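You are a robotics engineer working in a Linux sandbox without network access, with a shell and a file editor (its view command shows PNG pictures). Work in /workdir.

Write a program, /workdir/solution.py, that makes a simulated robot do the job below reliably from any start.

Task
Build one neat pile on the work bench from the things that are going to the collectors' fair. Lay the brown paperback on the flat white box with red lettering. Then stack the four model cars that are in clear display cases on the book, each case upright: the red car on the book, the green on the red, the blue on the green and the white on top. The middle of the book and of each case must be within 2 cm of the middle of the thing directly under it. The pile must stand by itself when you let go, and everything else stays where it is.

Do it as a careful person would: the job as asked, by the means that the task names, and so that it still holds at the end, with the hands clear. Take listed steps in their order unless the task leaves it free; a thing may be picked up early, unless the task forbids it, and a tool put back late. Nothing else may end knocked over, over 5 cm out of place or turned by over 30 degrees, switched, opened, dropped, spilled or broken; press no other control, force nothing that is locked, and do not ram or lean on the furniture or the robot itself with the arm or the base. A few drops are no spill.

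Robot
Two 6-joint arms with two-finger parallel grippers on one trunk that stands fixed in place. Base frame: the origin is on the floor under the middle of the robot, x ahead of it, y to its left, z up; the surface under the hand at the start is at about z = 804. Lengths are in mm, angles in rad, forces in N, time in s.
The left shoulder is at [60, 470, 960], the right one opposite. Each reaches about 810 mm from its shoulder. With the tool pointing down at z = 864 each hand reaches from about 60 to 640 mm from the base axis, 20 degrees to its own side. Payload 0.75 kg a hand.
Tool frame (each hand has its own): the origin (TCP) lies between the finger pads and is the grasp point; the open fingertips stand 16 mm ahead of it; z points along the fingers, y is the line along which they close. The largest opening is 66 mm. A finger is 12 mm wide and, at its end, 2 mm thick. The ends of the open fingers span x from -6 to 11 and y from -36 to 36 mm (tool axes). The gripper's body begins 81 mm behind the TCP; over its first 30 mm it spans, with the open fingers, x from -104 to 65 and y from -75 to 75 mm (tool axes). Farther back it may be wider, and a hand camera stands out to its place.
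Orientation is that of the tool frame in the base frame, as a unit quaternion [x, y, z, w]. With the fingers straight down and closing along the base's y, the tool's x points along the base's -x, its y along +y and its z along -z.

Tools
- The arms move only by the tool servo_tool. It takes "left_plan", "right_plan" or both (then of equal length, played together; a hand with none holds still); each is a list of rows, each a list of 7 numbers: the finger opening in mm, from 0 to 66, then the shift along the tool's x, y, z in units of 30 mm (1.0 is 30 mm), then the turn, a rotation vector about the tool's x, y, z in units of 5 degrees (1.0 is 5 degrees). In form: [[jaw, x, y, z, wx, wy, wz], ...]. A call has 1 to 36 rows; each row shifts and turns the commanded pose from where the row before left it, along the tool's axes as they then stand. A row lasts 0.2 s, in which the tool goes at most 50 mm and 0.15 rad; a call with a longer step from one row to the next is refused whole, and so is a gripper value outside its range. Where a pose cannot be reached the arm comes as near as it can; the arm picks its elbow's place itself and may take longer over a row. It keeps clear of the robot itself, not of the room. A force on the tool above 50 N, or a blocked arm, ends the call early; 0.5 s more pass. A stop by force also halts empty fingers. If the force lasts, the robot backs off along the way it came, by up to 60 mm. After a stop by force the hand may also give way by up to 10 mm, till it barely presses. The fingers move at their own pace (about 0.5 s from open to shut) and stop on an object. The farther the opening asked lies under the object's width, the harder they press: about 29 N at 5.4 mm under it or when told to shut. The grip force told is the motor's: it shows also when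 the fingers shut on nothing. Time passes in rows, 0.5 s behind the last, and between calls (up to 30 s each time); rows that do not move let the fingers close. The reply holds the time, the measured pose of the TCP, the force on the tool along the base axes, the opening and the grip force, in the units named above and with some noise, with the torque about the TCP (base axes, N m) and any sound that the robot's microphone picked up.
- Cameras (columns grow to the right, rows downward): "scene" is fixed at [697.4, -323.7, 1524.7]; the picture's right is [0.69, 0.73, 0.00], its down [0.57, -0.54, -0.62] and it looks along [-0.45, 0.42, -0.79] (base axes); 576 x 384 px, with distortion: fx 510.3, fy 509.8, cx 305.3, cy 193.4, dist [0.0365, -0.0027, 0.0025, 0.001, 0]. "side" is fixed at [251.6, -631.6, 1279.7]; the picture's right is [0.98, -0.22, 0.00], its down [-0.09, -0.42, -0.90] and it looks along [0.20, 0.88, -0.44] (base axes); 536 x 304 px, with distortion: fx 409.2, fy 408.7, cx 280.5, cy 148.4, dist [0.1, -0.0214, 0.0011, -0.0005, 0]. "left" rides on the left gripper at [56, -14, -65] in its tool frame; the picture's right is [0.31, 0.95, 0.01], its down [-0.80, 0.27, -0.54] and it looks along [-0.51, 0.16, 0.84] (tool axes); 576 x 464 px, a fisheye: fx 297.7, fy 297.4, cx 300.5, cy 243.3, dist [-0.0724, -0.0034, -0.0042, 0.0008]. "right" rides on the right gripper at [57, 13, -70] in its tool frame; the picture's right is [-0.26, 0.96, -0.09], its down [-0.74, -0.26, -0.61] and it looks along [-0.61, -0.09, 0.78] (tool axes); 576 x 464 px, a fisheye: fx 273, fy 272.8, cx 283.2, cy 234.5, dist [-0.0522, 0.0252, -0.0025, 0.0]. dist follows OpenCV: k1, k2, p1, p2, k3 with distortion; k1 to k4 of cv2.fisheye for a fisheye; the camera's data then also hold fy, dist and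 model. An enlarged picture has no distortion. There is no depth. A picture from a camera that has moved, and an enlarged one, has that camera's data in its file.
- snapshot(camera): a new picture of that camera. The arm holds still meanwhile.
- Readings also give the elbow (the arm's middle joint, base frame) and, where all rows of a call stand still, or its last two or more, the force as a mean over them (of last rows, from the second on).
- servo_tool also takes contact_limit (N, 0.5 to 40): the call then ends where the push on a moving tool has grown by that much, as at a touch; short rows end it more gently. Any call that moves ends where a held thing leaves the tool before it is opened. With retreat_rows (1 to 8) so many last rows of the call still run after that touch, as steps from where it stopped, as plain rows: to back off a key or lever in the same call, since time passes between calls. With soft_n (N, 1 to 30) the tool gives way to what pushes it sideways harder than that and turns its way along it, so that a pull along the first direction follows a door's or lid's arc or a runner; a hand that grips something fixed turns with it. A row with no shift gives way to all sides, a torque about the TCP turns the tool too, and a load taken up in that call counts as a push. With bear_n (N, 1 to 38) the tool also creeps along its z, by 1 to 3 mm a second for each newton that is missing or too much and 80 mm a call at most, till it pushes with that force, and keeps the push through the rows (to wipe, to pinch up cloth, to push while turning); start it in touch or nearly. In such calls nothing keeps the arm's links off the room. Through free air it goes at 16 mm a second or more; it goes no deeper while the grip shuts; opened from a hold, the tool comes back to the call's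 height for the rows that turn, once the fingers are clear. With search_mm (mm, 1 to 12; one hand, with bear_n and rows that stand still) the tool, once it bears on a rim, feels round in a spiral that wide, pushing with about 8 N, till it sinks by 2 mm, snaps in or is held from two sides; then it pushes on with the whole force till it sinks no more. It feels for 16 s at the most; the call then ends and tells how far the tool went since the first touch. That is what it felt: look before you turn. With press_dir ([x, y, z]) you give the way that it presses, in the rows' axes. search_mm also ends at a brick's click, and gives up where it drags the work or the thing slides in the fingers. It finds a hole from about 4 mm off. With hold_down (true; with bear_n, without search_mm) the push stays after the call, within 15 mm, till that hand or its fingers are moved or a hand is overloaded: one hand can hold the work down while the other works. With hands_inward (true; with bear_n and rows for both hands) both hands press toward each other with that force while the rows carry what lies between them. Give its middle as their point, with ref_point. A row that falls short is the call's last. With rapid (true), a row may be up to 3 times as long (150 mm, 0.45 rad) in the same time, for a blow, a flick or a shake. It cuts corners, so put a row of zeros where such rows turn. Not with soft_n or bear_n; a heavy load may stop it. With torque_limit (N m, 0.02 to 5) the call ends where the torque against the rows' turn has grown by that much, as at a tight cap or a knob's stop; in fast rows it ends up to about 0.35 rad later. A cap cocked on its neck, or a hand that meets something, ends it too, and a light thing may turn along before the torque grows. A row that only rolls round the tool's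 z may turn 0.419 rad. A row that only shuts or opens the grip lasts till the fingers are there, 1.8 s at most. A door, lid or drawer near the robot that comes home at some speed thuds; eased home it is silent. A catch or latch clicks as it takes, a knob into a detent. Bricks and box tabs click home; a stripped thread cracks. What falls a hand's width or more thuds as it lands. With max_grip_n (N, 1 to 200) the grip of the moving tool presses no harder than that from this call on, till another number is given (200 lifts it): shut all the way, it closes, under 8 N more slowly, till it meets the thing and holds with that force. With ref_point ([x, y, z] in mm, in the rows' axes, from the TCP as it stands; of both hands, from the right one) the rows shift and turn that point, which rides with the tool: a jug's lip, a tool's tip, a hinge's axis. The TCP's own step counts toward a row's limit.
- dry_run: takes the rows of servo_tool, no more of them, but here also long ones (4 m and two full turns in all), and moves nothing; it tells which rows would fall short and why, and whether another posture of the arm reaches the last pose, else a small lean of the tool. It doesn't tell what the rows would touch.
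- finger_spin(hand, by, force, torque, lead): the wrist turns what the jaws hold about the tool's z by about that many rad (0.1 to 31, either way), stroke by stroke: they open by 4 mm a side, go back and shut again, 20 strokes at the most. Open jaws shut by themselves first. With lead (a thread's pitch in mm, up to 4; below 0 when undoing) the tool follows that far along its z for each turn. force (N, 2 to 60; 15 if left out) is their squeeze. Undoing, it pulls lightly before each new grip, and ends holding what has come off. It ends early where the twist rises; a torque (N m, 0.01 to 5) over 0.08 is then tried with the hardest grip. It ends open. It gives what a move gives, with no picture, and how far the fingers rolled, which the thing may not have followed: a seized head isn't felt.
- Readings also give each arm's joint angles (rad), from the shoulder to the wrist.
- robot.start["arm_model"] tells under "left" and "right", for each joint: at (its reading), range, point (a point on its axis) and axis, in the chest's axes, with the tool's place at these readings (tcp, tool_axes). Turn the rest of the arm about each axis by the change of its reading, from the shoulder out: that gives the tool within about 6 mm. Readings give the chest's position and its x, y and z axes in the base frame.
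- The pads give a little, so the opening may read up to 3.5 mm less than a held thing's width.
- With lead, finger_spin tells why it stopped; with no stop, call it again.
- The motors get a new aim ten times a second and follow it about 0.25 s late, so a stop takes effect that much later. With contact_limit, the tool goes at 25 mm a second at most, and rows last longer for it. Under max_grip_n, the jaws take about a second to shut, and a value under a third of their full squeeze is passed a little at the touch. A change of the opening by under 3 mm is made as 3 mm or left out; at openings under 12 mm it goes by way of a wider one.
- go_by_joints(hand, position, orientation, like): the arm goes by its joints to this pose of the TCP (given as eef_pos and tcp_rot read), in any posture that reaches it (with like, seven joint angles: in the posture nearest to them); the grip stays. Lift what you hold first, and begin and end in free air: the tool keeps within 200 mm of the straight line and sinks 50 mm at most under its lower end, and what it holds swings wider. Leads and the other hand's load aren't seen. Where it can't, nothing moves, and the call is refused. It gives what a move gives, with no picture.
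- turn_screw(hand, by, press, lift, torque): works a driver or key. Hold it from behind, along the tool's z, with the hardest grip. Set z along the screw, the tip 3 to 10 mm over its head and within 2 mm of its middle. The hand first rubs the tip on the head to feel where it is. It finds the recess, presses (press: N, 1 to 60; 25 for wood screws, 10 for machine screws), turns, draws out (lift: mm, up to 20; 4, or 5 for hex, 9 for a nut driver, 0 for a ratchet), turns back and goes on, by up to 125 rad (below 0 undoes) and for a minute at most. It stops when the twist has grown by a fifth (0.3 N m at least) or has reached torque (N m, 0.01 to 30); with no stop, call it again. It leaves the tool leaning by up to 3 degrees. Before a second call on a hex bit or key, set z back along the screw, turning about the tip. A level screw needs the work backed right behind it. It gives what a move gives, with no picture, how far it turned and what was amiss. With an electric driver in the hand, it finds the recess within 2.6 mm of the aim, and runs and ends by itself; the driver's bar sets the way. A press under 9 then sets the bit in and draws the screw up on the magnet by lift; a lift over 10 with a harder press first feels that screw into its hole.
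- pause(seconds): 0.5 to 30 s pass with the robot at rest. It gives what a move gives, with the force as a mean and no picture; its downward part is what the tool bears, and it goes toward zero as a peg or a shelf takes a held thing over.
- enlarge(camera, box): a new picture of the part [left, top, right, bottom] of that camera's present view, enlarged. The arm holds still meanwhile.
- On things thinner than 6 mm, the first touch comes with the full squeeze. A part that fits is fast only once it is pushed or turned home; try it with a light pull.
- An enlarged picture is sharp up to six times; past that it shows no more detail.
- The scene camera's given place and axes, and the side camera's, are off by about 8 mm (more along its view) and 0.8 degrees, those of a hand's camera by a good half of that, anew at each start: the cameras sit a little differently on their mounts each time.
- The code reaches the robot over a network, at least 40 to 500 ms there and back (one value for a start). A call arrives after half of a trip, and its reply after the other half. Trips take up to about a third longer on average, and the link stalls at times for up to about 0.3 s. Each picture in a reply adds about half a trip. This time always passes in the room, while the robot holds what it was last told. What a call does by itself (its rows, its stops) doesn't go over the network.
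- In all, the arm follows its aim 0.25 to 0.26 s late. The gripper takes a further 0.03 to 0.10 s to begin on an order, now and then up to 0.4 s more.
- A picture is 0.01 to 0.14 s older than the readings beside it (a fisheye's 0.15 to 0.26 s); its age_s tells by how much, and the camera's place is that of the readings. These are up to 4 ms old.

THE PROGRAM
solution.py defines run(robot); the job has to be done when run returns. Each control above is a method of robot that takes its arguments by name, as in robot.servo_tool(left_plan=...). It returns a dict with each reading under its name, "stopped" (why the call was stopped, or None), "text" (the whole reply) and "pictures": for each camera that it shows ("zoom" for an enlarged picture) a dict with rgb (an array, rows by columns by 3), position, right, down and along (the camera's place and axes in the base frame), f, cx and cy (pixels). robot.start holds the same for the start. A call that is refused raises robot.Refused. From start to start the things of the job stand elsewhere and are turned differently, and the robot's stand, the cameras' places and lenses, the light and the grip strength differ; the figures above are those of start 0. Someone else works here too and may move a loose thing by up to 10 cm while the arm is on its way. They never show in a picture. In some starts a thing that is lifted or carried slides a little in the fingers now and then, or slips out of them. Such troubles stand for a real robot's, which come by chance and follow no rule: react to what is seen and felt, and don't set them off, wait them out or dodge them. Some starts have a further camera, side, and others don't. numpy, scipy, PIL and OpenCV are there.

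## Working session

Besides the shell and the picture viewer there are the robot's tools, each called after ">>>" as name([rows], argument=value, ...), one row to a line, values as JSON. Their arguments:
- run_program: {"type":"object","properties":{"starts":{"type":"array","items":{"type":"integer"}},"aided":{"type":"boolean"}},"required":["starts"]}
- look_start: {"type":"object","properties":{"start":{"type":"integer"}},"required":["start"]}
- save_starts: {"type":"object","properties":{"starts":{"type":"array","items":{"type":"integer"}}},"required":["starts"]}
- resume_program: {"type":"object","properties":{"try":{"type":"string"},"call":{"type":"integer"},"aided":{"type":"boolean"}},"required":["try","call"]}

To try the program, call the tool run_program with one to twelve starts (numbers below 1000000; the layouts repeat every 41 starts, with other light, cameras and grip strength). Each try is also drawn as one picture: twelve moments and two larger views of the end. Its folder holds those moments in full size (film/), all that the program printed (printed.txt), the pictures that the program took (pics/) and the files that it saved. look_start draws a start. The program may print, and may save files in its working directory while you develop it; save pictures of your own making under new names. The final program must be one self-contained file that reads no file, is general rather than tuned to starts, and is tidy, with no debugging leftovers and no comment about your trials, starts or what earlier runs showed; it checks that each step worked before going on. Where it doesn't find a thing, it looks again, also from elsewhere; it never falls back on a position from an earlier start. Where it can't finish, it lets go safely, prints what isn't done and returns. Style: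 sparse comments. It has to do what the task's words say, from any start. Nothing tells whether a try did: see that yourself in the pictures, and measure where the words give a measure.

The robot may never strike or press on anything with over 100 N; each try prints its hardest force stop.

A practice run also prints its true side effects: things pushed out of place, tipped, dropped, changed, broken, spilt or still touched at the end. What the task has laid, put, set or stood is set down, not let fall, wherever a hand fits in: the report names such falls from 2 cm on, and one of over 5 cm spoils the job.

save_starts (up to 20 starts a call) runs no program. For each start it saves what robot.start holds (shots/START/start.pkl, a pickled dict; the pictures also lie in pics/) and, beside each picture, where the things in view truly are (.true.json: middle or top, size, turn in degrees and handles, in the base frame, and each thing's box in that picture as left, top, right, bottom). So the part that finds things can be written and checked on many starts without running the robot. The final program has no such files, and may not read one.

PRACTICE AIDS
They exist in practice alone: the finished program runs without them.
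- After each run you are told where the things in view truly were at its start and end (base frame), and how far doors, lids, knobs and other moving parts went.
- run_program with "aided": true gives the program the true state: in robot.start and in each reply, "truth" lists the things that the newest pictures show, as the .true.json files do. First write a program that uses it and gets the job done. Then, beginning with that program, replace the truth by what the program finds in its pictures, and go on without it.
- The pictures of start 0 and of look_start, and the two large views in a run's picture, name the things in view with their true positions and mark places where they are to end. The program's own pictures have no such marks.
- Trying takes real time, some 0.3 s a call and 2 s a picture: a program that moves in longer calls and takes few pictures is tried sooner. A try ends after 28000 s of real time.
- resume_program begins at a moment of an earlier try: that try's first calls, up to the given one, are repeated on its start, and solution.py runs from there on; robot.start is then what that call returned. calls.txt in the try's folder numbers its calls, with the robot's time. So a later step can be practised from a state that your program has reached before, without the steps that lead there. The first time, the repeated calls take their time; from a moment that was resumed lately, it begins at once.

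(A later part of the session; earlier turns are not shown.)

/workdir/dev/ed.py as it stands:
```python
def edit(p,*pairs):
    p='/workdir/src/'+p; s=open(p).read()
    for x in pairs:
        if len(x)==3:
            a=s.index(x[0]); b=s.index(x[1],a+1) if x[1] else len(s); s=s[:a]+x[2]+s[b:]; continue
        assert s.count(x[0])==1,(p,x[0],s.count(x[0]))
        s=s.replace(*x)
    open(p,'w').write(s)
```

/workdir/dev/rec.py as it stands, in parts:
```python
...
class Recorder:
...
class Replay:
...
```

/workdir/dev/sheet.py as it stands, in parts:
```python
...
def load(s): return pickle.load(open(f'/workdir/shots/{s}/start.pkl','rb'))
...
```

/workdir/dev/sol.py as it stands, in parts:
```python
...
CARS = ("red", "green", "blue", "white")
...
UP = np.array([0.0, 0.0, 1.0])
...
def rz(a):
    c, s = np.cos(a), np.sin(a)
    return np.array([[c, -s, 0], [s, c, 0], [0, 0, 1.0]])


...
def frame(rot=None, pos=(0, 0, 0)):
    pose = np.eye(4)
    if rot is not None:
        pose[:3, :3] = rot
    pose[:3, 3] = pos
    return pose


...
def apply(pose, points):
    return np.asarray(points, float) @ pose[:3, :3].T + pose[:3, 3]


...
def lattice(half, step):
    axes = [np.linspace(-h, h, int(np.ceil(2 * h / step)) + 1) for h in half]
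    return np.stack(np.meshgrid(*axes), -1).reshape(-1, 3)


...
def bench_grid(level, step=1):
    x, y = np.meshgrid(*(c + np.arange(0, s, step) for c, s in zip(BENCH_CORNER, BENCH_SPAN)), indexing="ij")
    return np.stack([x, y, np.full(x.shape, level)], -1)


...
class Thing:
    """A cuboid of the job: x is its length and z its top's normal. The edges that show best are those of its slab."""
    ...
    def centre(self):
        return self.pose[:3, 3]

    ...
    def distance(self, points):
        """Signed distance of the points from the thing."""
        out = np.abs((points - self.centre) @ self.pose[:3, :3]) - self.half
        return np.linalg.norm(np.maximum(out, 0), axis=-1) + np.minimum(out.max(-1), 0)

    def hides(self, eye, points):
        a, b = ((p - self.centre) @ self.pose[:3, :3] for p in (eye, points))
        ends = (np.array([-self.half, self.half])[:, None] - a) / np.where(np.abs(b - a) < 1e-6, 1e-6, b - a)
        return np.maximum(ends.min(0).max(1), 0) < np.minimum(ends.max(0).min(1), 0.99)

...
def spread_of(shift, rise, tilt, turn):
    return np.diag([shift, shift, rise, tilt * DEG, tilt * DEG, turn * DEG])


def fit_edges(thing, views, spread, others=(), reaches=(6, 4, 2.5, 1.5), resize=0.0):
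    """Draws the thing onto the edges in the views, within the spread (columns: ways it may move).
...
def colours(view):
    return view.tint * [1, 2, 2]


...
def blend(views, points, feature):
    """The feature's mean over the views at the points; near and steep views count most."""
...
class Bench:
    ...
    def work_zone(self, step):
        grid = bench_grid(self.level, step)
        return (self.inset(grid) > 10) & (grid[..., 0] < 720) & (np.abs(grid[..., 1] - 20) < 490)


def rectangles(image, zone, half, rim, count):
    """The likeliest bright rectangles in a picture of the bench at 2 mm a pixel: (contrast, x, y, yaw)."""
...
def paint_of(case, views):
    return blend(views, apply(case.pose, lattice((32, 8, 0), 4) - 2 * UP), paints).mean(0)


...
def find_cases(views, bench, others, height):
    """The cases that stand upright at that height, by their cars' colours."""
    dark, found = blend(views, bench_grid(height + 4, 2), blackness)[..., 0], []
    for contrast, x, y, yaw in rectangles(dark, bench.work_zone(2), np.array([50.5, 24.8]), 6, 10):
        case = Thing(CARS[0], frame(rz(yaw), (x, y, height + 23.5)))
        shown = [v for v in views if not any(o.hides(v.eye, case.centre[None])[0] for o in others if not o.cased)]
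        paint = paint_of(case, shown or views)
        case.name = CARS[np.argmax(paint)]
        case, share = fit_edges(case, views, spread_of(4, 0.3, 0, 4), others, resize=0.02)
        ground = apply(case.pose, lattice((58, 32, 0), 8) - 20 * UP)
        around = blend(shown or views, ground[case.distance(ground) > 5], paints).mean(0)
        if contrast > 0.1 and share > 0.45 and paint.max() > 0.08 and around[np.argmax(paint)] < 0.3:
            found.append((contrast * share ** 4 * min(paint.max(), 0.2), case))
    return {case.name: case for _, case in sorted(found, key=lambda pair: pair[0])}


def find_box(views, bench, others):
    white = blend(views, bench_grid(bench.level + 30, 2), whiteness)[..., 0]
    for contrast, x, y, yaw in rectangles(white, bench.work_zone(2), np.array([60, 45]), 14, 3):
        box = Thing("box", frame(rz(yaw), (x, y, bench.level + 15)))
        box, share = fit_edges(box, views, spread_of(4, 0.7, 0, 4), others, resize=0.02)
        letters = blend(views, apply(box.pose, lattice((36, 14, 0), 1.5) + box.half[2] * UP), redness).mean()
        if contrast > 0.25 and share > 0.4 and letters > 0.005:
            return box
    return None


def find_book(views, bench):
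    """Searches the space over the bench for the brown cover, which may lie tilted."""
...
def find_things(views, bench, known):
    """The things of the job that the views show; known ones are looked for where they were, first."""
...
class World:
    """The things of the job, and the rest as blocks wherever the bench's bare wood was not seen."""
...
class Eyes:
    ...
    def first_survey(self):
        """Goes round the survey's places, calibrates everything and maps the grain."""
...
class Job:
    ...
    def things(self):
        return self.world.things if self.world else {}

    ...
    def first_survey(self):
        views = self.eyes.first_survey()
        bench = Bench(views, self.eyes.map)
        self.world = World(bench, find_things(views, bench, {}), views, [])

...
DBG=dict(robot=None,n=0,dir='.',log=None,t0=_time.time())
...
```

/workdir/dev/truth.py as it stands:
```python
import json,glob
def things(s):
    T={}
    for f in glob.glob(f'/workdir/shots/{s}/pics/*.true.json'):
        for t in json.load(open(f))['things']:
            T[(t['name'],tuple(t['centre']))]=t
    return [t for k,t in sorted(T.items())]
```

View /workdir/runs/040_start1067/film.png

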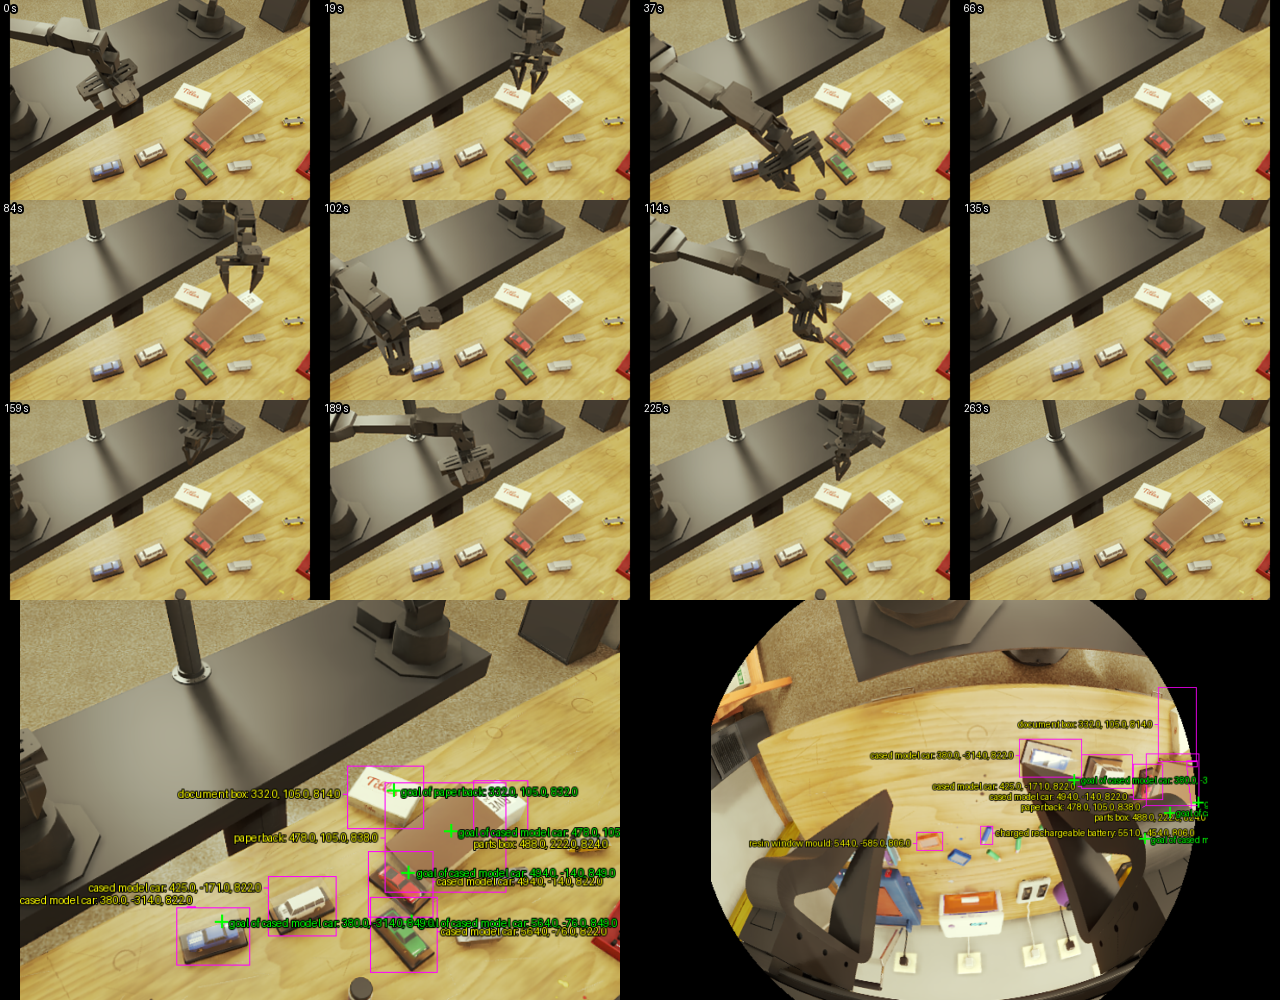

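```bash
cd /workdir && cat dev/stub.py dev/dbg.py dev/t_cases.py dev/t_all.py; ls dev/*.py dev/*.sh | tr '\n' ' '; grep -l "V%s.pk','wb'\|V{.*wb" dev/*.py
```

```text
import sys; sys.path.insert(0,'/workdir/dev')
import sol
from rec import Recorder
def run(robot):
    robot=sol.DBG['robot']=Recorder(robot)
    sol.run(robot)

# ---- dev only
import time as _time
np.set_printoptions(precision=1,suppress=True,linewidth=200)
DBG=dict(robot=None,n=0,dir='.',log=None,t0=_time.time())
def dbg(*a):
    r=DBG['robot']
    if r is None: return
    if DBG['log'] is None: DBG['log']=open(DBG['dir']+'/log.txt','w')
    print('[%d %.0fs]'%(r.n,r.t),*[round(float(x),2) if isinstance(x,(float,np.floating)) else x for x in a],file=DBG['log'],flush=True)
def dbg_plan(p,job):
    if DBG['robot'] is not None:
        import pickle; DBG['k']=DBG.get('k',0)+1; arms=[copy.copy(a) for a in job.arms]
        for a in arms: a.robot=None
        if p is None or DBG['k']==1 or p.cost>12: pickle.dump((job.world,arms),open('%s/w%d.pk'%(DBG['dir'],DBG['k']),'wb'))
    if p is None: return dbg('plan NONE')
    if p.grip is None: return dbg('PUSH',p.arm.hand,p.cost,p.way_down.thing.centre-p.way_in.thing.centre)
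    if p.partner: return dbg('CLASP c%.1f'%p.cost,*[x for q in (p,p.partner) for x in (apply(q.grip,TIP).round(),'lean%.0f'%(np.arccos(-q.grip[2,2])/DEG),q.way_in.jaw)],p.way_in.thing.centre,'>',p.way_down.thing.centre,round(yaw_of(p.way_down.thing.pose)/DEG))
    w=p.way_in.poses[2]; d=p.way_down.poses[2]
    dbg('PLAN %s %s c%.1f(%.1f %.1f) tip%s head %.0f>%.0f pitch %.0f>%.0f jaw%.0f'%(p.way_in.thing.name,p.arm.hand,p.cost,p.way_in.cost,p.way_down.cost,apply(p.grip,TIP).round(),np.arctan2(w[1,2],w[0,2])/DEG,np.arctan2(d[1,2],d[0,2])/DEG,-np.arcsin(np.clip(w[2,2],-1,1))/DEG,-np.arcsin(np.clip(d[2,2],-1,1))/DEG,p.way_in.jaw),p.way_in.thing.centre,'>',p.way_down.thing.centre,round(yaw_of(p.way_down.thing.pose)/DEG))
def dbg_see(job,thing,views,share):
    if DBG['robot'] is None: return
    old=job.things.get(thing.name,thing); d=difference(old.pose,thing.pose); DBG['n']+=1; counts=[]
    for k,v in enumerate(views):
        im=np.ascontiguousarray((v.rgb*(0.7+0.3*v.clear[...,None])).clip(0,255).astype(np.uint8))
        for t,c in ((old,(255,0,255)),(thing,(0,255,0))):
            o=t.outline(v,job.things.values())
            for p in v.project(apply(t.pose,o.points)): cv2.circle(im,tuple(int(round(x)) for x in p),1,c,-1)
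        counts.append(len(o.points))
        cv2.putText(im,'%d %s %.2f'%(DBG['n'],thing.name,share),(5,25),0,0.8,(0,255,255),2)
        cv2.imwrite('%s/see%03d_%d.jpg'%(DBG['dir'],DBG['n'],k),im[...,::-1])
    dbg('see#%d'%DBG['n'],thing.name,'share %.2f'%share,counts,'moved',d[:3],d[3:]/DEG,'at',thing.centre)
World.failed_grasps=[]
"""Candidates of find_cases on cached surveys, against the truth."""
import sys,pickle; sys.path.insert(0,'/workdir/dev')
from sol import *
import truth
for s in sys.argv[1:]:
    views,bench=pickle.load(open('/workdir/cache/V%s.pk'%s,'rb'))
    T=np.array([t['centre'][:2] for t in truth.things(s) if t['name']=='cased model car'])
    book=find_book(views,bench); others=[t for t in (book,find_box(views,bench,[book] if book else [])) if t]; height=bench.level
    pickle.dump(others,open('/workdir/cache/O%s.pk'%s,'wb'))
    dark=blend(views,bench_grid(height+4,2),blackness)[...,0]; rows=[]
    for contrast,x,y,yaw in rectangles(dark,bench.work_zone(2),np.array([50.5,24.8]),6,10):
        case=Thing(CARS[0],frame(rz(yaw),(x,y,height+23.5)))
        shown=[v for v in views if not any(o.hides(v.eye,case.centre[None])[0] for o in others if not o.cased)]
        paint=paint_of(case,shown or views)
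        case,share=fit_edges(case,views,spread_of(4,0.3,0,4),others,resize=0.02)
        ring=np.array([(x,y,-20) for x in range(-40,41,8) for y in (-32,32)]+[(x,y,-20) for x in (-58,58) for y in range(-20,21,8)])
        rim=blend(shown or views,apply(case.pose,ring),paints).mean(0)[paint.argmax()]
        rows.append((int(s),np.linalg.norm(T-case.centre[:2],axis=1).min(),contrast,share,paint.max(),paint.argmax(),rim,x,y))
    pickle.dump(rows,open('/tmp/cand%s.pk'%s,'wb'))
"""Finds the things on cached surveys (saved as cache/T<start>.pk) and compares with the truth."""
import sys,pickle; sys.path.insert(0,'/workdir/dev')
from sol import *
import truth
N={'paperback':['book'],'document box':['box'],'cased model car':CARS}
for s in sys.argv[1:]:
    views,bench=pickle.load(open('/workdir/cache/V%s.pk'%s,'rb'))
    things=find_things(views,bench,{}); pickle.dump(things,open('/workdir/cache/T%s.pk'%s,'wb'))
    D=np.array([min((things[n].centre-t['centre'] for n in N[t['name']] if n in things),key=np.linalg.norm,default=np.full(3,99.)) for t in truth.things(s) if t['name'] in N])
    e=np.linalg.norm(D-np.median(D,0),axis=1).max()
    if e>5 or len(things)<6: print(s,len(things),round(e,1),flush=True)
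dev/base.py dev/cache.py dev/calls.py dev/calls2.py dev/dbg.py dev/ed.py dev/end.py dev/final.py dev/grid.py dev/lg.sh dev/mkviews.py dev/ortho.py dev/plot.py dev/probe.py dev/rec.py dev/replay.py dev/sees.py dev/sheet.py dev/short.py dev/sol.py dev/sol018.py dev/sol023.py dev/sol024.py dev/sol025.py dev/sol027.py dev/sol028.py dev/sol029.py dev/sol030.py dev/sol032.py dev/sol038.py dev/sol039.py dev/span.sh dev/stub.py dev/stub_book.py dev/stub_res.py dev/stub_res2.py dev/t_all.py dev/t_brief.py dev/t_cases.py dev/t_clasp.py dev/t_clasp2.py dev/t_clasp3.py dev/t_clutter.py dev/t_col.py dev/t_comp.py dev/t_dbg.py dev/t_dbg2.py dev/t_dbg3.py dev/t_det.py dev/t_finger.py dev/t_free.py dev/t_gather.py dev/t_guard.py dev/t_guard2.py dev/t_guard3.py dev/t_j.py dev/t_looks.py dev/t_map.py dev/t_maps.py dev/t_model.py dev/t_obj.py dev/t_plan.py dev/t_plan2.py dev/t_poses.py dev/t_reg.py dev/t_sag.py dev/t_sag2.py dev/t_sag3.py dev/t_snap.py dev/t_snap2.py dev/t_stiff.py dev/t_stop.py dev/t_views.py dev/t_wood.py dev/truth.py 
```

```bash
cd /workdir && cat dev/mkviews.py dev/truth.py; cp solution.py dev/final039.py; cat > dev/stub_survey.py <<'E'
import sys,pickle; sys.path.insert(0,'/workdir/dev')
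import sol
from rec import Recorder
def run(robot):
    robot=sol.DBG['robot']=Recorder(robot)
    job=sol.Job(robot); job.first_survey(); print(sorted(job.things))
E
cp dev/stub_survey.py solution.py; df -h /workdir | tail -1; ls runs/040_start1067/pics | head -8; cat runs/040_start1067/pics/$(ls runs/040_start1067/pics | grep left.json | sed -n 2p)
```

```text
"""Caches the first survey's views and bench of runs as cache/V<start>.pk"""
import sys,pickle; sys.path.insert(0,'/workdir/dev')
from sol import *
from rec import *
for a in sys.argv[1:]:
    r=Replay('/workdir/runs/'+a.replace('_','_start')); r.log=r.log[:60]; job=Job(r)
    try: views=job.eyes.first_survey()
    except End as e: print(a,e); continue
    b=Bench(views,job.eyes.map)
    for v in views: v.features={}
    pickle.dump((views,b),open('/workdir/cache/V%s.pk'%a.split('_')[1],'wb'))
import json,glob
def things(s):
    T={}
    for f in glob.glob(f'/workdir/shots/{s}/pics/*.true.json'):
        for t in json.load(open(f))['things']:
            T[(t['name'],tuple(t['centre']))]=t
    return [t for k,t in sorted(T.items())]
/dev/vda        252G   16G   66G  20% /
000_left.json
000_left.png
000_right.json
000_right.png
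000_scene.json
000_scene.png
000_side.json
000_side.png
{"position": [325.0, 370.7, 1117.4], "right": [-0.0102, 0.9978, 0.065], "down": [0.916, -0.0167, 0.4009], "along": [0.4011, 0.0636, -0.9139], "f": 278.0, "cx": 289.6, "cy": 236.3, "fy": 277.7, "dist": [-0.0765, 0.012, 0.0006, 0.0004], "model": "fisheye", "age_s": 0.23}
```

>>> run_program(starts=[1067])

```text
start 1067: the program ran to its end; ended at 52 s after 44 calls; force stops 0; side effects: none; picture: runs/041_start1067/film.png
truly, at the start (base frame, mm): paperback middle [478.0, 105.0, 838.0], turned 86.0 degrees; document box middle [332.0, 105.0, 814.0], turned 22.0 degrees; cased model car middle [494.0, -14.0, 822.0], turned 5.0 degrees; cased model car middle [564.0, -76.0, 822.0], turned -3.0 degrees; cased model car middle [380.0, -314.0, 822.0], turned -110.0 degrees; cased model car middle [425.0, -171.0, 822.0], turned -102.0 degrees; flat rechargeable battery middle [548.0, -315.0, 806.0], turned -30.0 degrees; paint jar cap middle [595.0, -194.0, 839.0], turned -121.0 degrees; paint jar middle [595.0, -194.0, 816.0], turned -121.0 degrees; scrap sedan middle [640.0, 611.0, 810.0], turned -105.0 degrees; paint jar cap middle [655.0, -183.0, 839.0], turned -143.0 degrees; flat rechargeable battery middle [601.0, -379.0, 806.0], turned -4.0 degrees; paint jar middle [655.0, -183.0, 816.0], turned -143.0 degrees; torn mould middle [642.0, 818.0, 806.0], turned -107.0 degrees; scrap coupe middle [688.0, 708.0, 809.0], turned -89.0 degrees; paint jar cap middle [705.0, -240.0, 839.0], turned -85.0 degrees
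truly, at the end (base frame, mm): paperback middle [478.0, 105.0, 838.0], turned 86.0 degrees; document box middle [332.0, 105.0, 814.0], turned 22.0 degrees; cased model car middle [494.0, -14.0, 822.0], turned 5.0 degrees; cased model car middle [564.0, -76.0, 822.0], turned -3.0 degrees; cased model car middle [380.0, -314.0, 822.0], turned -110.0 degrees; cased model car middle [425.0, -171.0, 822.0], turned -102.0 degrees; charged rechargeable battery middle [551.0, -454.0, 806.0], turned -24.0 degrees; resin window mould middle [544.0, -585.0, 806.0], turned -85.0 degrees; parts box middle [488.0, 222.0, 824.0], turned -95.0 degrees; flat rechargeable battery middle [548.0, -315.0, 806.0], turned -30.0 degrees
truly, parts that move: front wheels turns from 0 (shut) to 360 (open) degrees: -0 at the start, -0 to -0 on the way, -0 at the end; rear wheels turns from 0 (shut) to 360 (open) degrees: -0 at the start, -0 to -0 on the way, -0 at the end; front wheels turns from 0 (shut) to 360 (open) degrees: -0 at the start, -0 to -0 on the way, -0 at the end; rear wheels turns from 0 (shut) to 360 (open) degrees: -0 at the start, -0 to -0 on the way, -0 at the end; front wheels turns from 0 (shut) to 360 (open) degrees: -0 at the start, -0 to -0 on the way, -0 at the end; rear wheels turns from 0 (shut) to 360 (open) degrees: -0 at the start, -0 to -0 on the way, -0 at the end; battery contact spring slides from 0 (shut) to 2 (open) mm: -0 at the start, -0 to -0 on the way, -0 at the end
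['book', 'box', 'green', 'red', 'white']
```

```bash
cd /workdir && cp dev/final039.py solution.py; export OMP_NUM_THREADS=1; python - <<'E'
import glob,re,os
have={int(re.findall(r'V(\d+)',f)[0]) for f in glob.glob('cache/V*.pk')}
best={}
for f in sorted(glob.glob('runs/*/rec.pkl')):
    r,s=re.findall(r'(\d+)_start(\d+)',f)[0]
    if int(r)>=21 and int(s) not in have and re.fullmatch(r'runs/\d+_start\d+/rec.pkl',f): best.setdefault(int(s),r)
L=['%s_%d'%(r,s) for s,r in sorted(best.items())]; print(len(have),L)
open('/tmp/a.txt','w').write(' '.join(L[::2])); open('/tmp/b.txt','w').write(' '.join(L[1::2]))
E
cd dev; (python mkviews.py $(cat /tmp/a.txt) & python mkviews.py $(cat /tmp/b.txt); wait) 2>&1 | tail; cat rec.py; du -sh ../cache
```

```text
33 ['028_36', '028_37', '028_38', '028_39', '029_41', '030_42', '030_43', '029_45', '029_48', '030_49', '032_51', '038_52', '032_54', '029_55', '028_75', '030_79', '030_81', '032_83', '029_93', '038_134', '038_139', '038_180', '038_221', '041_1067']
import pickle,cv2,numpy as np,atexit
def pack(r):
    r=dict(r)
    if r.get('pictures'): r['pictures']={k:{**p,'rgb':cv2.imencode('.png',p['rgb'])[1]} for k,p in r['pictures'].items()}
    return r
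def unpack(r):
    r=dict(r)
    if r.get('pictures'): r['pictures']={k:{**p,'rgb':cv2.imdecode(p['rgb'],1)} for k,p in r['pictures'].items()}
    return r
class Recorder:
    def __init__(s,robot):
        s.r=robot; s.start=robot.start; s.Refused=robot.Refused; s.f=open('rec.pkl','wb'); s.put('start',{},robot.start); s.last=robot.start; s.n=0; s.t=0
    def put(s,n,k,r): pickle.dump((n,k,pack(r) if isinstance(r,dict) else r),s.f); s.f.flush()
    def __getattr__(s,n):
        def call(**k):
            try: r=getattr(s.r,n)(**k)
            except s.Refused as e: s.put(n,k,str(e)); s.n+=1; raise
            s.put(n,k,r); s.last=r; s.n+=1; s.t=r.get('t',s.t); return r
        return call
def records(d):
    out=[]
    with open(d+'/rec.pkl','rb') as f:
        while 1:
            try: out.append(pickle.load(f))
            except EOFError: return out
class End(BaseException): pass
class Replay:
    class Refused(Exception): pass
    def __init__(s,d): s.log=records(d); s.start=s.last=unpack(s.log[0][2]); s.n=0; s.t=0
    def __getattr__(s,n):
        def call(**k):
            s.n+=1
            if s.n>=len(s.log): raise End('end of log')
            m,kk,r=s.log[s.n]
            if m!=n: raise End(f'call {s.n}: logged {m}, asked {n}')
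            if isinstance(r,str): raise s.Refused(r)
            s.last=unpack(r); s.t=r.get('t',s.t); return s.last
        return call
class Hybrid:
    """Replays an earlier try's log up to call n, then talks to the live robot."""
    def __init__(s,d,n,robot): s.old=Replay(d); s.upto=n; s.live=robot; s.start=s.old.start; s.Refused=s.old.Refused=robot.Refused
    def __getattr__(s,n): return getattr(s.old if s.old.n<s.upto else s.live,n)
6.5G	../cache
```

```bash
cd /workdir/dev && export OMP_NUM_THREADS=1; ls ../shots | tr '\n' ' '; cat > t_marg.py <<'E'
"""Margins of the detections on cached surveys."""
import sys,pickle; sys.path.insert(0,'/workdir/dev')
from sol import *
for s in sys.argv[1:]:
    views,bench=pickle.load(open('/workdir/cache/V%s.pk'%s,'rb'))
    book=find_book(views,bench); box=find_box(views,bench,[book] if book else []); others=[t for t in (book,box) if t]; height=bench.level
    out=dict(s=s,others=others)
    if book:
        _,share=fit_edges(book,views,spread_of(1,1,1,1)); out['book']=(share,blend(views,apply(book.pose,lattice((60,38,0),8)+book.slab[2]*UP),brownness).mean())
    white=blend(views,bench_grid(bench.level+30,2),whiteness)[...,0]; out['box']=[]
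    for contrast,x,y,yaw in rectangles(white,bench.work_zone(2),np.array([60,45]),14,3):
        b=Thing("box",frame(rz(yaw),(x,y,bench.level+15))); b,share=fit_edges(b,views,spread_of(4,0.7,0,4),others[:1],resize=0.02)
        out['box'].append((np.linalg.norm(b.centre-box.centre)<8 if box else -1,contrast,share,blend(views,apply(b.pose,lattice((36,14,0),1.5)+b.half[2]*UP),redness).mean()))
    dark=blend(views,bench_grid(height+4,2),blackness)[...,0]; rows=[]
    for contrast,x,y,yaw in rectangles(dark,bench.work_zone(2),np.array([50.5,24.8]),6,10):
        case=Thing(CARS[0],frame(rz(yaw),(x,y,height+23.5)))
        shown=[v for v in views if not any(o.hides(v.eye,case.centre[None])[0] for o in others if not o.cased)]
        paint=paint_of(case,shown or views)
        case,share=fit_edges(case,views,spread_of(4,0.3,0,4),others,resize=0.02)
        ground=apply(case.pose,lattice((58,32,0),8)-20*UP)
        around=blend(shown or views,ground[case.distance(ground)>5],paints).mean(0)
        rows.append((case,contrast,share,paint,around))
    out['cases']=rows; out['tone']={c:np.median([v.tone for v in views if v.camera==c],0) for c in ('scene','left','right')}
    out['located']=sum(v.located for v in views if v.camera!='scene')
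    pickle.dump(out,open('/workdir/cache/M%s.pk'%s,'wb'))
E
ls ../cache | grep '^V' | tr -d 'V' | sed 's/.pk//' | sort -n > /tmp/all.txt; (timeout 570 python t_marg.py $(awk 'NR%2' /tmp/all.txt) & timeout 570 python t_marg.py $(awk 'NR%2==0' /tmp/all.txt); wait) 2>&1 | tail; ls ../cache | grep -c '^M'
```

```text
0 1 10 11 12 13 139 14 15 16 17 18 19 2 20 21 22 23 24 25 26 27 28 29 3 30 31 32 33 34 35 36 37 38 39 4 40 41 42 43 45 49 5 57 6 7 8 82 9 98                        ^^^^^^^^^
AttributeError: 'View' object has no attribute 'located'
Traceback (most recent call last):
  File "/workdir/dev/t_marg.py", line 24, in <module>
    out['located']=sum(v.located for v in views if v.camera!='scene')
                   ~~~^^^^^^^^^^^^^^^^^^^^^^^^^^^^^^^^^^^^^^^^^^^^^^^
  File "/workdir/dev/t_marg.py", line 24, in <genexpr>
    out['located']=sum(v.located for v in views if v.camera!='scene')
                       ^^^^^^^^^
AttributeError: 'View' object has no attribute 'located'
0
```

```bash
cd /workdir/dev && export OMP_NUM_THREADS=1; sed -i "/out\['located'\]/d" t_marg.py; (timeout 570 python t_marg.py $(awk 'NR%2' /tmp/all.txt) & timeout 570 python t_marg.py $(awk 'NR%2==0' /tmp/all.txt); wait) 2>&1 | tail -5; ls ../cache | grep -c '^M'
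cat > t_marg2.py <<'E'
import sys,pickle,glob; sys.path.insert(0,'/workdir/dev')
from sol import *
import truth
np.set_printoptions(precision=2)
T=[];F=[];B=[];BF=[];K=[]
for f in sorted(glob.glob('/workdir/cache/M*.pk')):
    m=pickle.load(open(f,'rb')); s=int(m['s'])
    P=np.array([t['centre'][:2] for t in truth.things(s%41) if t['name']=='cased model car'])
    K.append((s,*m.get('book',(0,0))))
    for ok,*r in m['box']: (B if ok==1 else BF).append((s,*r))
    for case,contrast,share,paint,around in m['cases']:
        (T if np.linalg.norm(P-case.centre[:2],axis=1).min()<14 else F).append((s,contrast,share,*paint,around[paint.argmax()],*case.centre[:2]))
T,F,B,BF,K=map(np.array,(T,F,B,BF,K))
print('book',np.percentile(K[:,1:],[0,5,50],0).T); print('box',np.percentile(B[:,1:],[0,5,50],0).T); print('false box',BF[(BF[:,1]>0.15)&(BF[:,2]>0.3)][:,1:].max(0))
print(len(T),'true',np.percentile(T[:,1:3],[0,2,5,50],0).T)
p=np.sort(T[:,3:7],1); print('ambiguous'); print(T[(p[:,3]<2.2*p[:,2])|(p[:,3]<0.16)])
for k in range(4): print(CARS[k],np.percentile(T[T[:,3:7].argmax(1)==k][:,3:7],[0,50,100],0).T.ravel())
print('false'); print(F[(F[:,1]>0.07)&(F[:,2]>0.38)])
E
python t_marg2.py
```

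```text
57
book [[0.78 0.82 0.89]
 [0.54 0.73 0.94]]
box [[0.56 0.63 0.72]
 [0.81 0.86 0.91]
 [0.01 0.02 0.06]]
false box [0.39 0.47 0.12]
221 true [[0.14 0.16 0.18 0.27]
 [0.75 0.87 0.89 0.96]]
ambiguous
[[1067.      0.21    0.96    0.      0.      0.21    0.29    0.02  384.22 -311.14]
 [1067.      0.15    0.81    0.31    0.      0.      0.15    0.01  499.6   -11.73]
 [  30.      0.18    0.95    0.      0.      0.36    0.21    0.    310.65 -255.05]
 [  30.      0.18    0.91    0.19    0.      0.      0.09    0.01  533.44  105.37]
 [  31.      0.21    0.94    0.      0.      0.35    0.26    0.    359.72  -30.41]
 [  48.      0.25    0.91    0.      0.      0.52    0.24    0.01  328.1  -194.37]
 [   5.      0.19    0.94    0.      0.28    0.      0.15    0.03  504.79  -48.74]
 [  52.      0.23    0.97    0.      0.      0.47    0.24    0.    391.29 -196.85]
 [  57.      0.15    0.9     0.      0.23    0.      0.11    0.01  464.48   -2.44]
 [  83.      0.19    0.96    0.31    0.      0.      0.15    0.03  499.56   -6.83]
 [  98.      0.2     0.93    0.      0.21    0.      0.11    0.01  463.78   -2.89]]
red [0.19 0.47 0.6  0.   0.   0.   0.   0.   0.   0.   0.04 0.15]
green [0.   0.   0.   0.21 0.4  0.56 0.   0.   0.   0.   0.06 0.15]
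blue [0.   0.   0.   0.   0.   0.   0.35 0.63 0.78 0.04 0.14 0.26]
white [0.   0.   0.   0.   0.   0.   0.   0.   0.21 0.29 0.46 0.56]
false
[[   1.      0.13    0.43 ...    0.09  425.45 -199.37]
 [   1.      0.13    0.44 ...    0.08  606.36  -74.06]
 [   1.      0.13    0.45 ...    0.09  438.51 -134.95]
 ...
 [  98.      0.14    0.42 ...    0.16  397.56 -162.46]
 [  98.      0.14    0.69 ...    0.01  715.79  466.01]
 [  98.      0.14    0.48 ...    0.05  394.27   94.07]]
```

```bash
cd /workdir/dev && export OMP_NUM_THREADS=1; cat >> t_marg2.py <<'E'
np.set_printoptions(threshold=10000)
print('few',[(int(s),int((T[:,0]==s).sum())) for s in set(K[:,0]) if (T[:,0]==s).sum()!=4])
W=T[(T[:,3:6].max(1)<0.1)]; print('white colours',W[:,3:6].max(0).round(4).tolist())
print(BF[(BF[:,1]>0.22)&(BF[:,2]>0.38)]); print(B[B[:,3]<0.025].round(3).tolist())
print(F[(F[:,1]>0.1)&(F[:,2]>0.6)&(F[:,3:7].max(1)>0.08)&(F[:,7]<0.3)])
E
python t_marg2.py | sed -n '/^few/,$p'
```

```text
few [(139, 3), (42, 3), (49, 3), (180, 3), (57, 3), (221, 3), (98, 3)]
white colours [0.0, 0.0, 0.0045]
[[ 12.     0.23   0.38   0.  ]
 [134.     0.29   0.4    0.01]
 [ 48.     0.27   0.43   0.  ]
 [ 52.     0.25   0.47   0.  ]
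 [  7.     0.24   0.44   0.  ]]
[[13.0, 0.678, 0.95, 0.014], [2.0, 0.749, 0.944, 0.022], [29.0, 0.72, 0.869, 0.016], [30.0, 0.607, 0.81, 0.014]]
[[ 139.      0.25    0.93    0.32    0.      0.      0.07    0.01  424.62   76.34]
 [ 180.      0.2     0.92    0.5     0.      0.      0.05    0.01  426.84   74.85]
 [ 221.      0.18    0.91    0.43    0.      0.      0.09    0.01  425.44   73.85]
 [  42.      0.31    0.96    0.      0.      0.63    0.12    0.01  388.6  -302.23]
 [  49.      0.19    0.82    0.3     0.      0.      0.11    0.01  462.76   -7.57]
 [   5.      0.12    0.61    0.2     0.      0.      0.      0.09  589.89   86.56]
 [  57.      0.21    0.89    0.22    0.      0.      0.07    0.    429.68   74.85]
 [  98.      0.25    0.95    0.43    0.      0.      0.09    0.01  424.76   75.28]]
```

```bash
cd /workdir && cat > /tmp/e.py <<'E'
import sys; sys.path.insert(0,'/workdir/dev')
from ed import edit
edit('e_things.py',
('''    """The cases that stand upright at that height, by their cars' colours."""''',
 '''    """The cases that stand upright at that height, by their cars' colours. Glare whitens any car, so white counts least."""'''.replace(" Glare whitens any car, so white counts least.","")),
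('''        case.name = CARS[np.argmax(paint)]
''','''        colour = np.argmax(paint * [1, 1, 1, 0.08])  # glare whitens any car
        case.name = CARS[colour]
'''),
('''paint.max() > 0.08 and around[np.argmax(paint)] < 0.3''','''paint.max() > 0.08 and around[colour] < 0.3'''),
('''        if contrast > 0.25 and share > 0.4 and letters > 0.005:''','''        if contrast > 0.25 and share > (0.5 if letters > 0.005 else 0.75):'''),
)
E
python /tmp/e.py && ./build.sh; cat > dev/t_stress.py <<'E'
"""First survey replayed with altered exposure and cast: run:gain"""
import sys,pickle; sys.path.insert(0,'/workdir/dev')
import rec
from sol import *
raw=rec.unpack
for a in sys.argv[1:]:
    run,g=a.split(':'); g=float(g); s=run.split('_')[1]; rng=np.random.default_rng(int(s)+int(g*100))
    cast={c:g*np.exp(rng.normal(size=3)*0.03) for c in ('scene','left','right','side')}; cast['zoom']=cast['scene']
    def altered(r):
        r=raw(r)
        for k,p in (r.get('pictures') or {}).items(): p['rgb']=np.clip(p['rgb']*cast[k],0,255).astype(np.uint8)
        return r
    rec.unpack=altered
    r=rec.Replay('/workdir/runs/'+run.replace('_','_start')); r.log=r.log[:60]; job=Job(r); job.first_survey()
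    views,bench=pickle.load(open('/workdir/cache/V%s.pk'%s,'rb')); ref=find_things(views,bench,{}); W=World(bench,ref,views,[])
    zone=bench.work_zone(2)&(bench_grid(0,2)[...,0]<560)&(np.abs(bench_grid(0,2)[...,1])<350)
    print(a,len(ref),{n:(round(float(np.linalg.norm(job.things[n].centre-t.centre)),1) if n in job.things else None) for n,t in ref.items() if n not in job.things or np.linalg.norm(job.things[n].centre-t.centre)>3},'blocked %.3f>%.3f'%((W.across<0)[zone].mean(),(job.world.across<0)[zone].mean()),'edge %.0f>%.0f'%(bench.edge,job.world.bench.edge),flush=True)
E
cd dev; export OMP_NUM_THREADS=1; python - <<'E'
import sys,pickle,glob; sys.path.insert(0,'/workdir/dev')
from sol import *
R=[(int(m['s']),*[float(m['tone'][c][0]) for c in ('scene','left','right')]) for m in (pickle.load(open(f,'rb')) for f in glob.glob('/workdir/cache/M*.pk'))]
R=np.array(sorted(R,key=lambda r:r[2]+r[3])); np.set_printoptions(precision=2); print(R[:5]); print(R[-6:]); print(np.percentile(R[:,1:],[0,50,100],0))
E
```

```text
[[ 1.    4.95  5.01  5.01]
 [20.    4.85  5.04  5.  ]
 [33.    4.58  4.95  5.11]
 [31.    5.    4.96  5.13]
 [38.    4.82  5.05  5.04]]
[[  16.      4.94    5.16    5.38]
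 [  79.      5.08    5.3     5.29]
 [  49.      5.1     5.29    5.31]
 [1067.      5.05    5.27    5.33]
 [ 139.      5.13    5.31    5.31]
 [  98.      5.29    5.37    5.35]]
[[4.58 4.95 5.  ]
 [5.   5.14 5.16]
 [5.32 5.37 5.38]]
```

```bash
cd /workdir/dev; export OMP_NUM_THREADS=1; ls -d ../runs/*_start98 ../runs/*_start33 ../runs/*_start20 ../runs/*_start31 ../runs/*_start30| tr '\n' ' '; (timeout 560 python t_stress.py 041_1067:1.0 041_1067:1.12 030_79:1.12 030_49:1.12 028_38:0.85 032_83:1.2 032_51:1.2 029_41:0.8 029_45:1.2 & timeout 560 python t_stress.py 038_139:1.1 029_48:1.2 038_52:1.2 028_36:0.8 028_37:1.25 028_39:0.8 029_55:1.25 030_43:0.8 030_81:1.25; wait) 2>&1 | tail -22
```

```text
../runs/005_start33 ../runs/007_start33 ../runs/009_start33 ../runs/011_start33 ../runs/013_start33 ../runs/022_start20 ../runs/023_start20 ../runs/024_start98 ../runs/027_start30 ../runs/027_start31 ../runs/028_start30 038_139:1.1 6 {} blocked 0.051>0.054 edge 236>236
041_1067:1.0 6 {} blocked 0.056>0.055 edge 276>276
029_48:1.2 6 {} blocked 0.024>0.024 edge 272>272
041_1067:1.12 6 {} blocked 0.056>0.057 edge 276>276
038_52:1.2 6 {} blocked 0.019>0.019 edge 262>262
030_79:1.12 6 {} blocked 0.031>0.029 edge 220>220
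028_36:0.8 6 {} blocked 0.023>0.024 edge 280>280
030_49:1.12 6 {} blocked 0.043>0.044 edge 254>254
028_37:1.25 6 {} blocked 0.012>0.012 edge 246>246
028_38:0.85 6 {} blocked 0.034>0.034 edge 222>222
028_39:0.8 6 {} blocked 0.021>0.021 edge 300>300
032_83:1.2 6 {'blue': 4.4, 'white': 4.1, 'red': 3.9, 'green': 4.0, 'book': 3.9, 'box': 3.5} blocked 0.060>0.061 edge 274>274
029_55:1.25 6 {} blocked 0.010>0.010 edge 282>284
032_51:1.2 6 {} blocked 0.036>0.035 edge 266>266
030_43:0.8 6 {} blocked 0.039>0.039 edge 206>206
029_41:0.8 6 {} blocked 0.013>0.013 edge 272>272
030_81:1.25 6 {} blocked 0.057>0.059 edge 222>222
029_45:1.2 6 {} blocked 0.039>0.037 edge 240>240
```

```bash
cd /workdir; cp dev/stub.py solution.py; cp dev/sol.py dev/sol042.py; cat dev/lg.sh dev/span.sh
```

```text
#!/bin/bash
# brief log: plans, retries and unusual sightings
for r in "$@"; do echo "== $r"; python - "$r" <<'P'
import sys,re
for l in open('/workdir/runs/'+sys.argv[1].replace('_','_start')+'/log.txt'):
    w=l.split(); N=lambda s:[abs(float(x)) for x in re.findall(r'-?\d+\.\d*',s)]
    if w[2].startswith('see#'):
        if float(w[5])>0.6 and max(N(l[l.index('moved'):l.index(' at ')]))<4.5: continue
    elif w[2] in('feel','down'):
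        if max(N(l[l.index(w[2]):]))<3.6: continue
    elif w[2] in('grip','lifted'):
        if 21<float(w[3])<24 or 47.5<float(w[3])<51: continue
    elif w[2]=='sunk':
        if abs(float(w[3]))<6: continue
    elif w[2]=='raised':
        if abs(float(w[3]))<13: continue
    elif w[2]=='landmark':
        if float(w[3])>.6 and max(N(l[l.index(w[2]):]))<5: continue
    elif w[2]=='survey' and len([x for x in w[3:] if x.isalpha()])==6: continue
    elif w[2]=='survey': l=' '.join(w[:3]+[x for x in w[3:] if x.isalpha()])
    if w[2]=='PLAN' and w[3]!='book' and float(w[5][1:].split('(')[0])<4: continue
    print(re.sub(r'\[ +','[',re.sub(' +',' ',l.strip()))[:170])
P
done
#!/bin/bash
awk -F'[][ ]' -v a=$2 -v b=$3 '$2>=a && $2<=b' /workdir/runs/${1/_/_start}/log.txt | sed 's/  */ /g; s/\[ /[/g' | cut -c1-200
```

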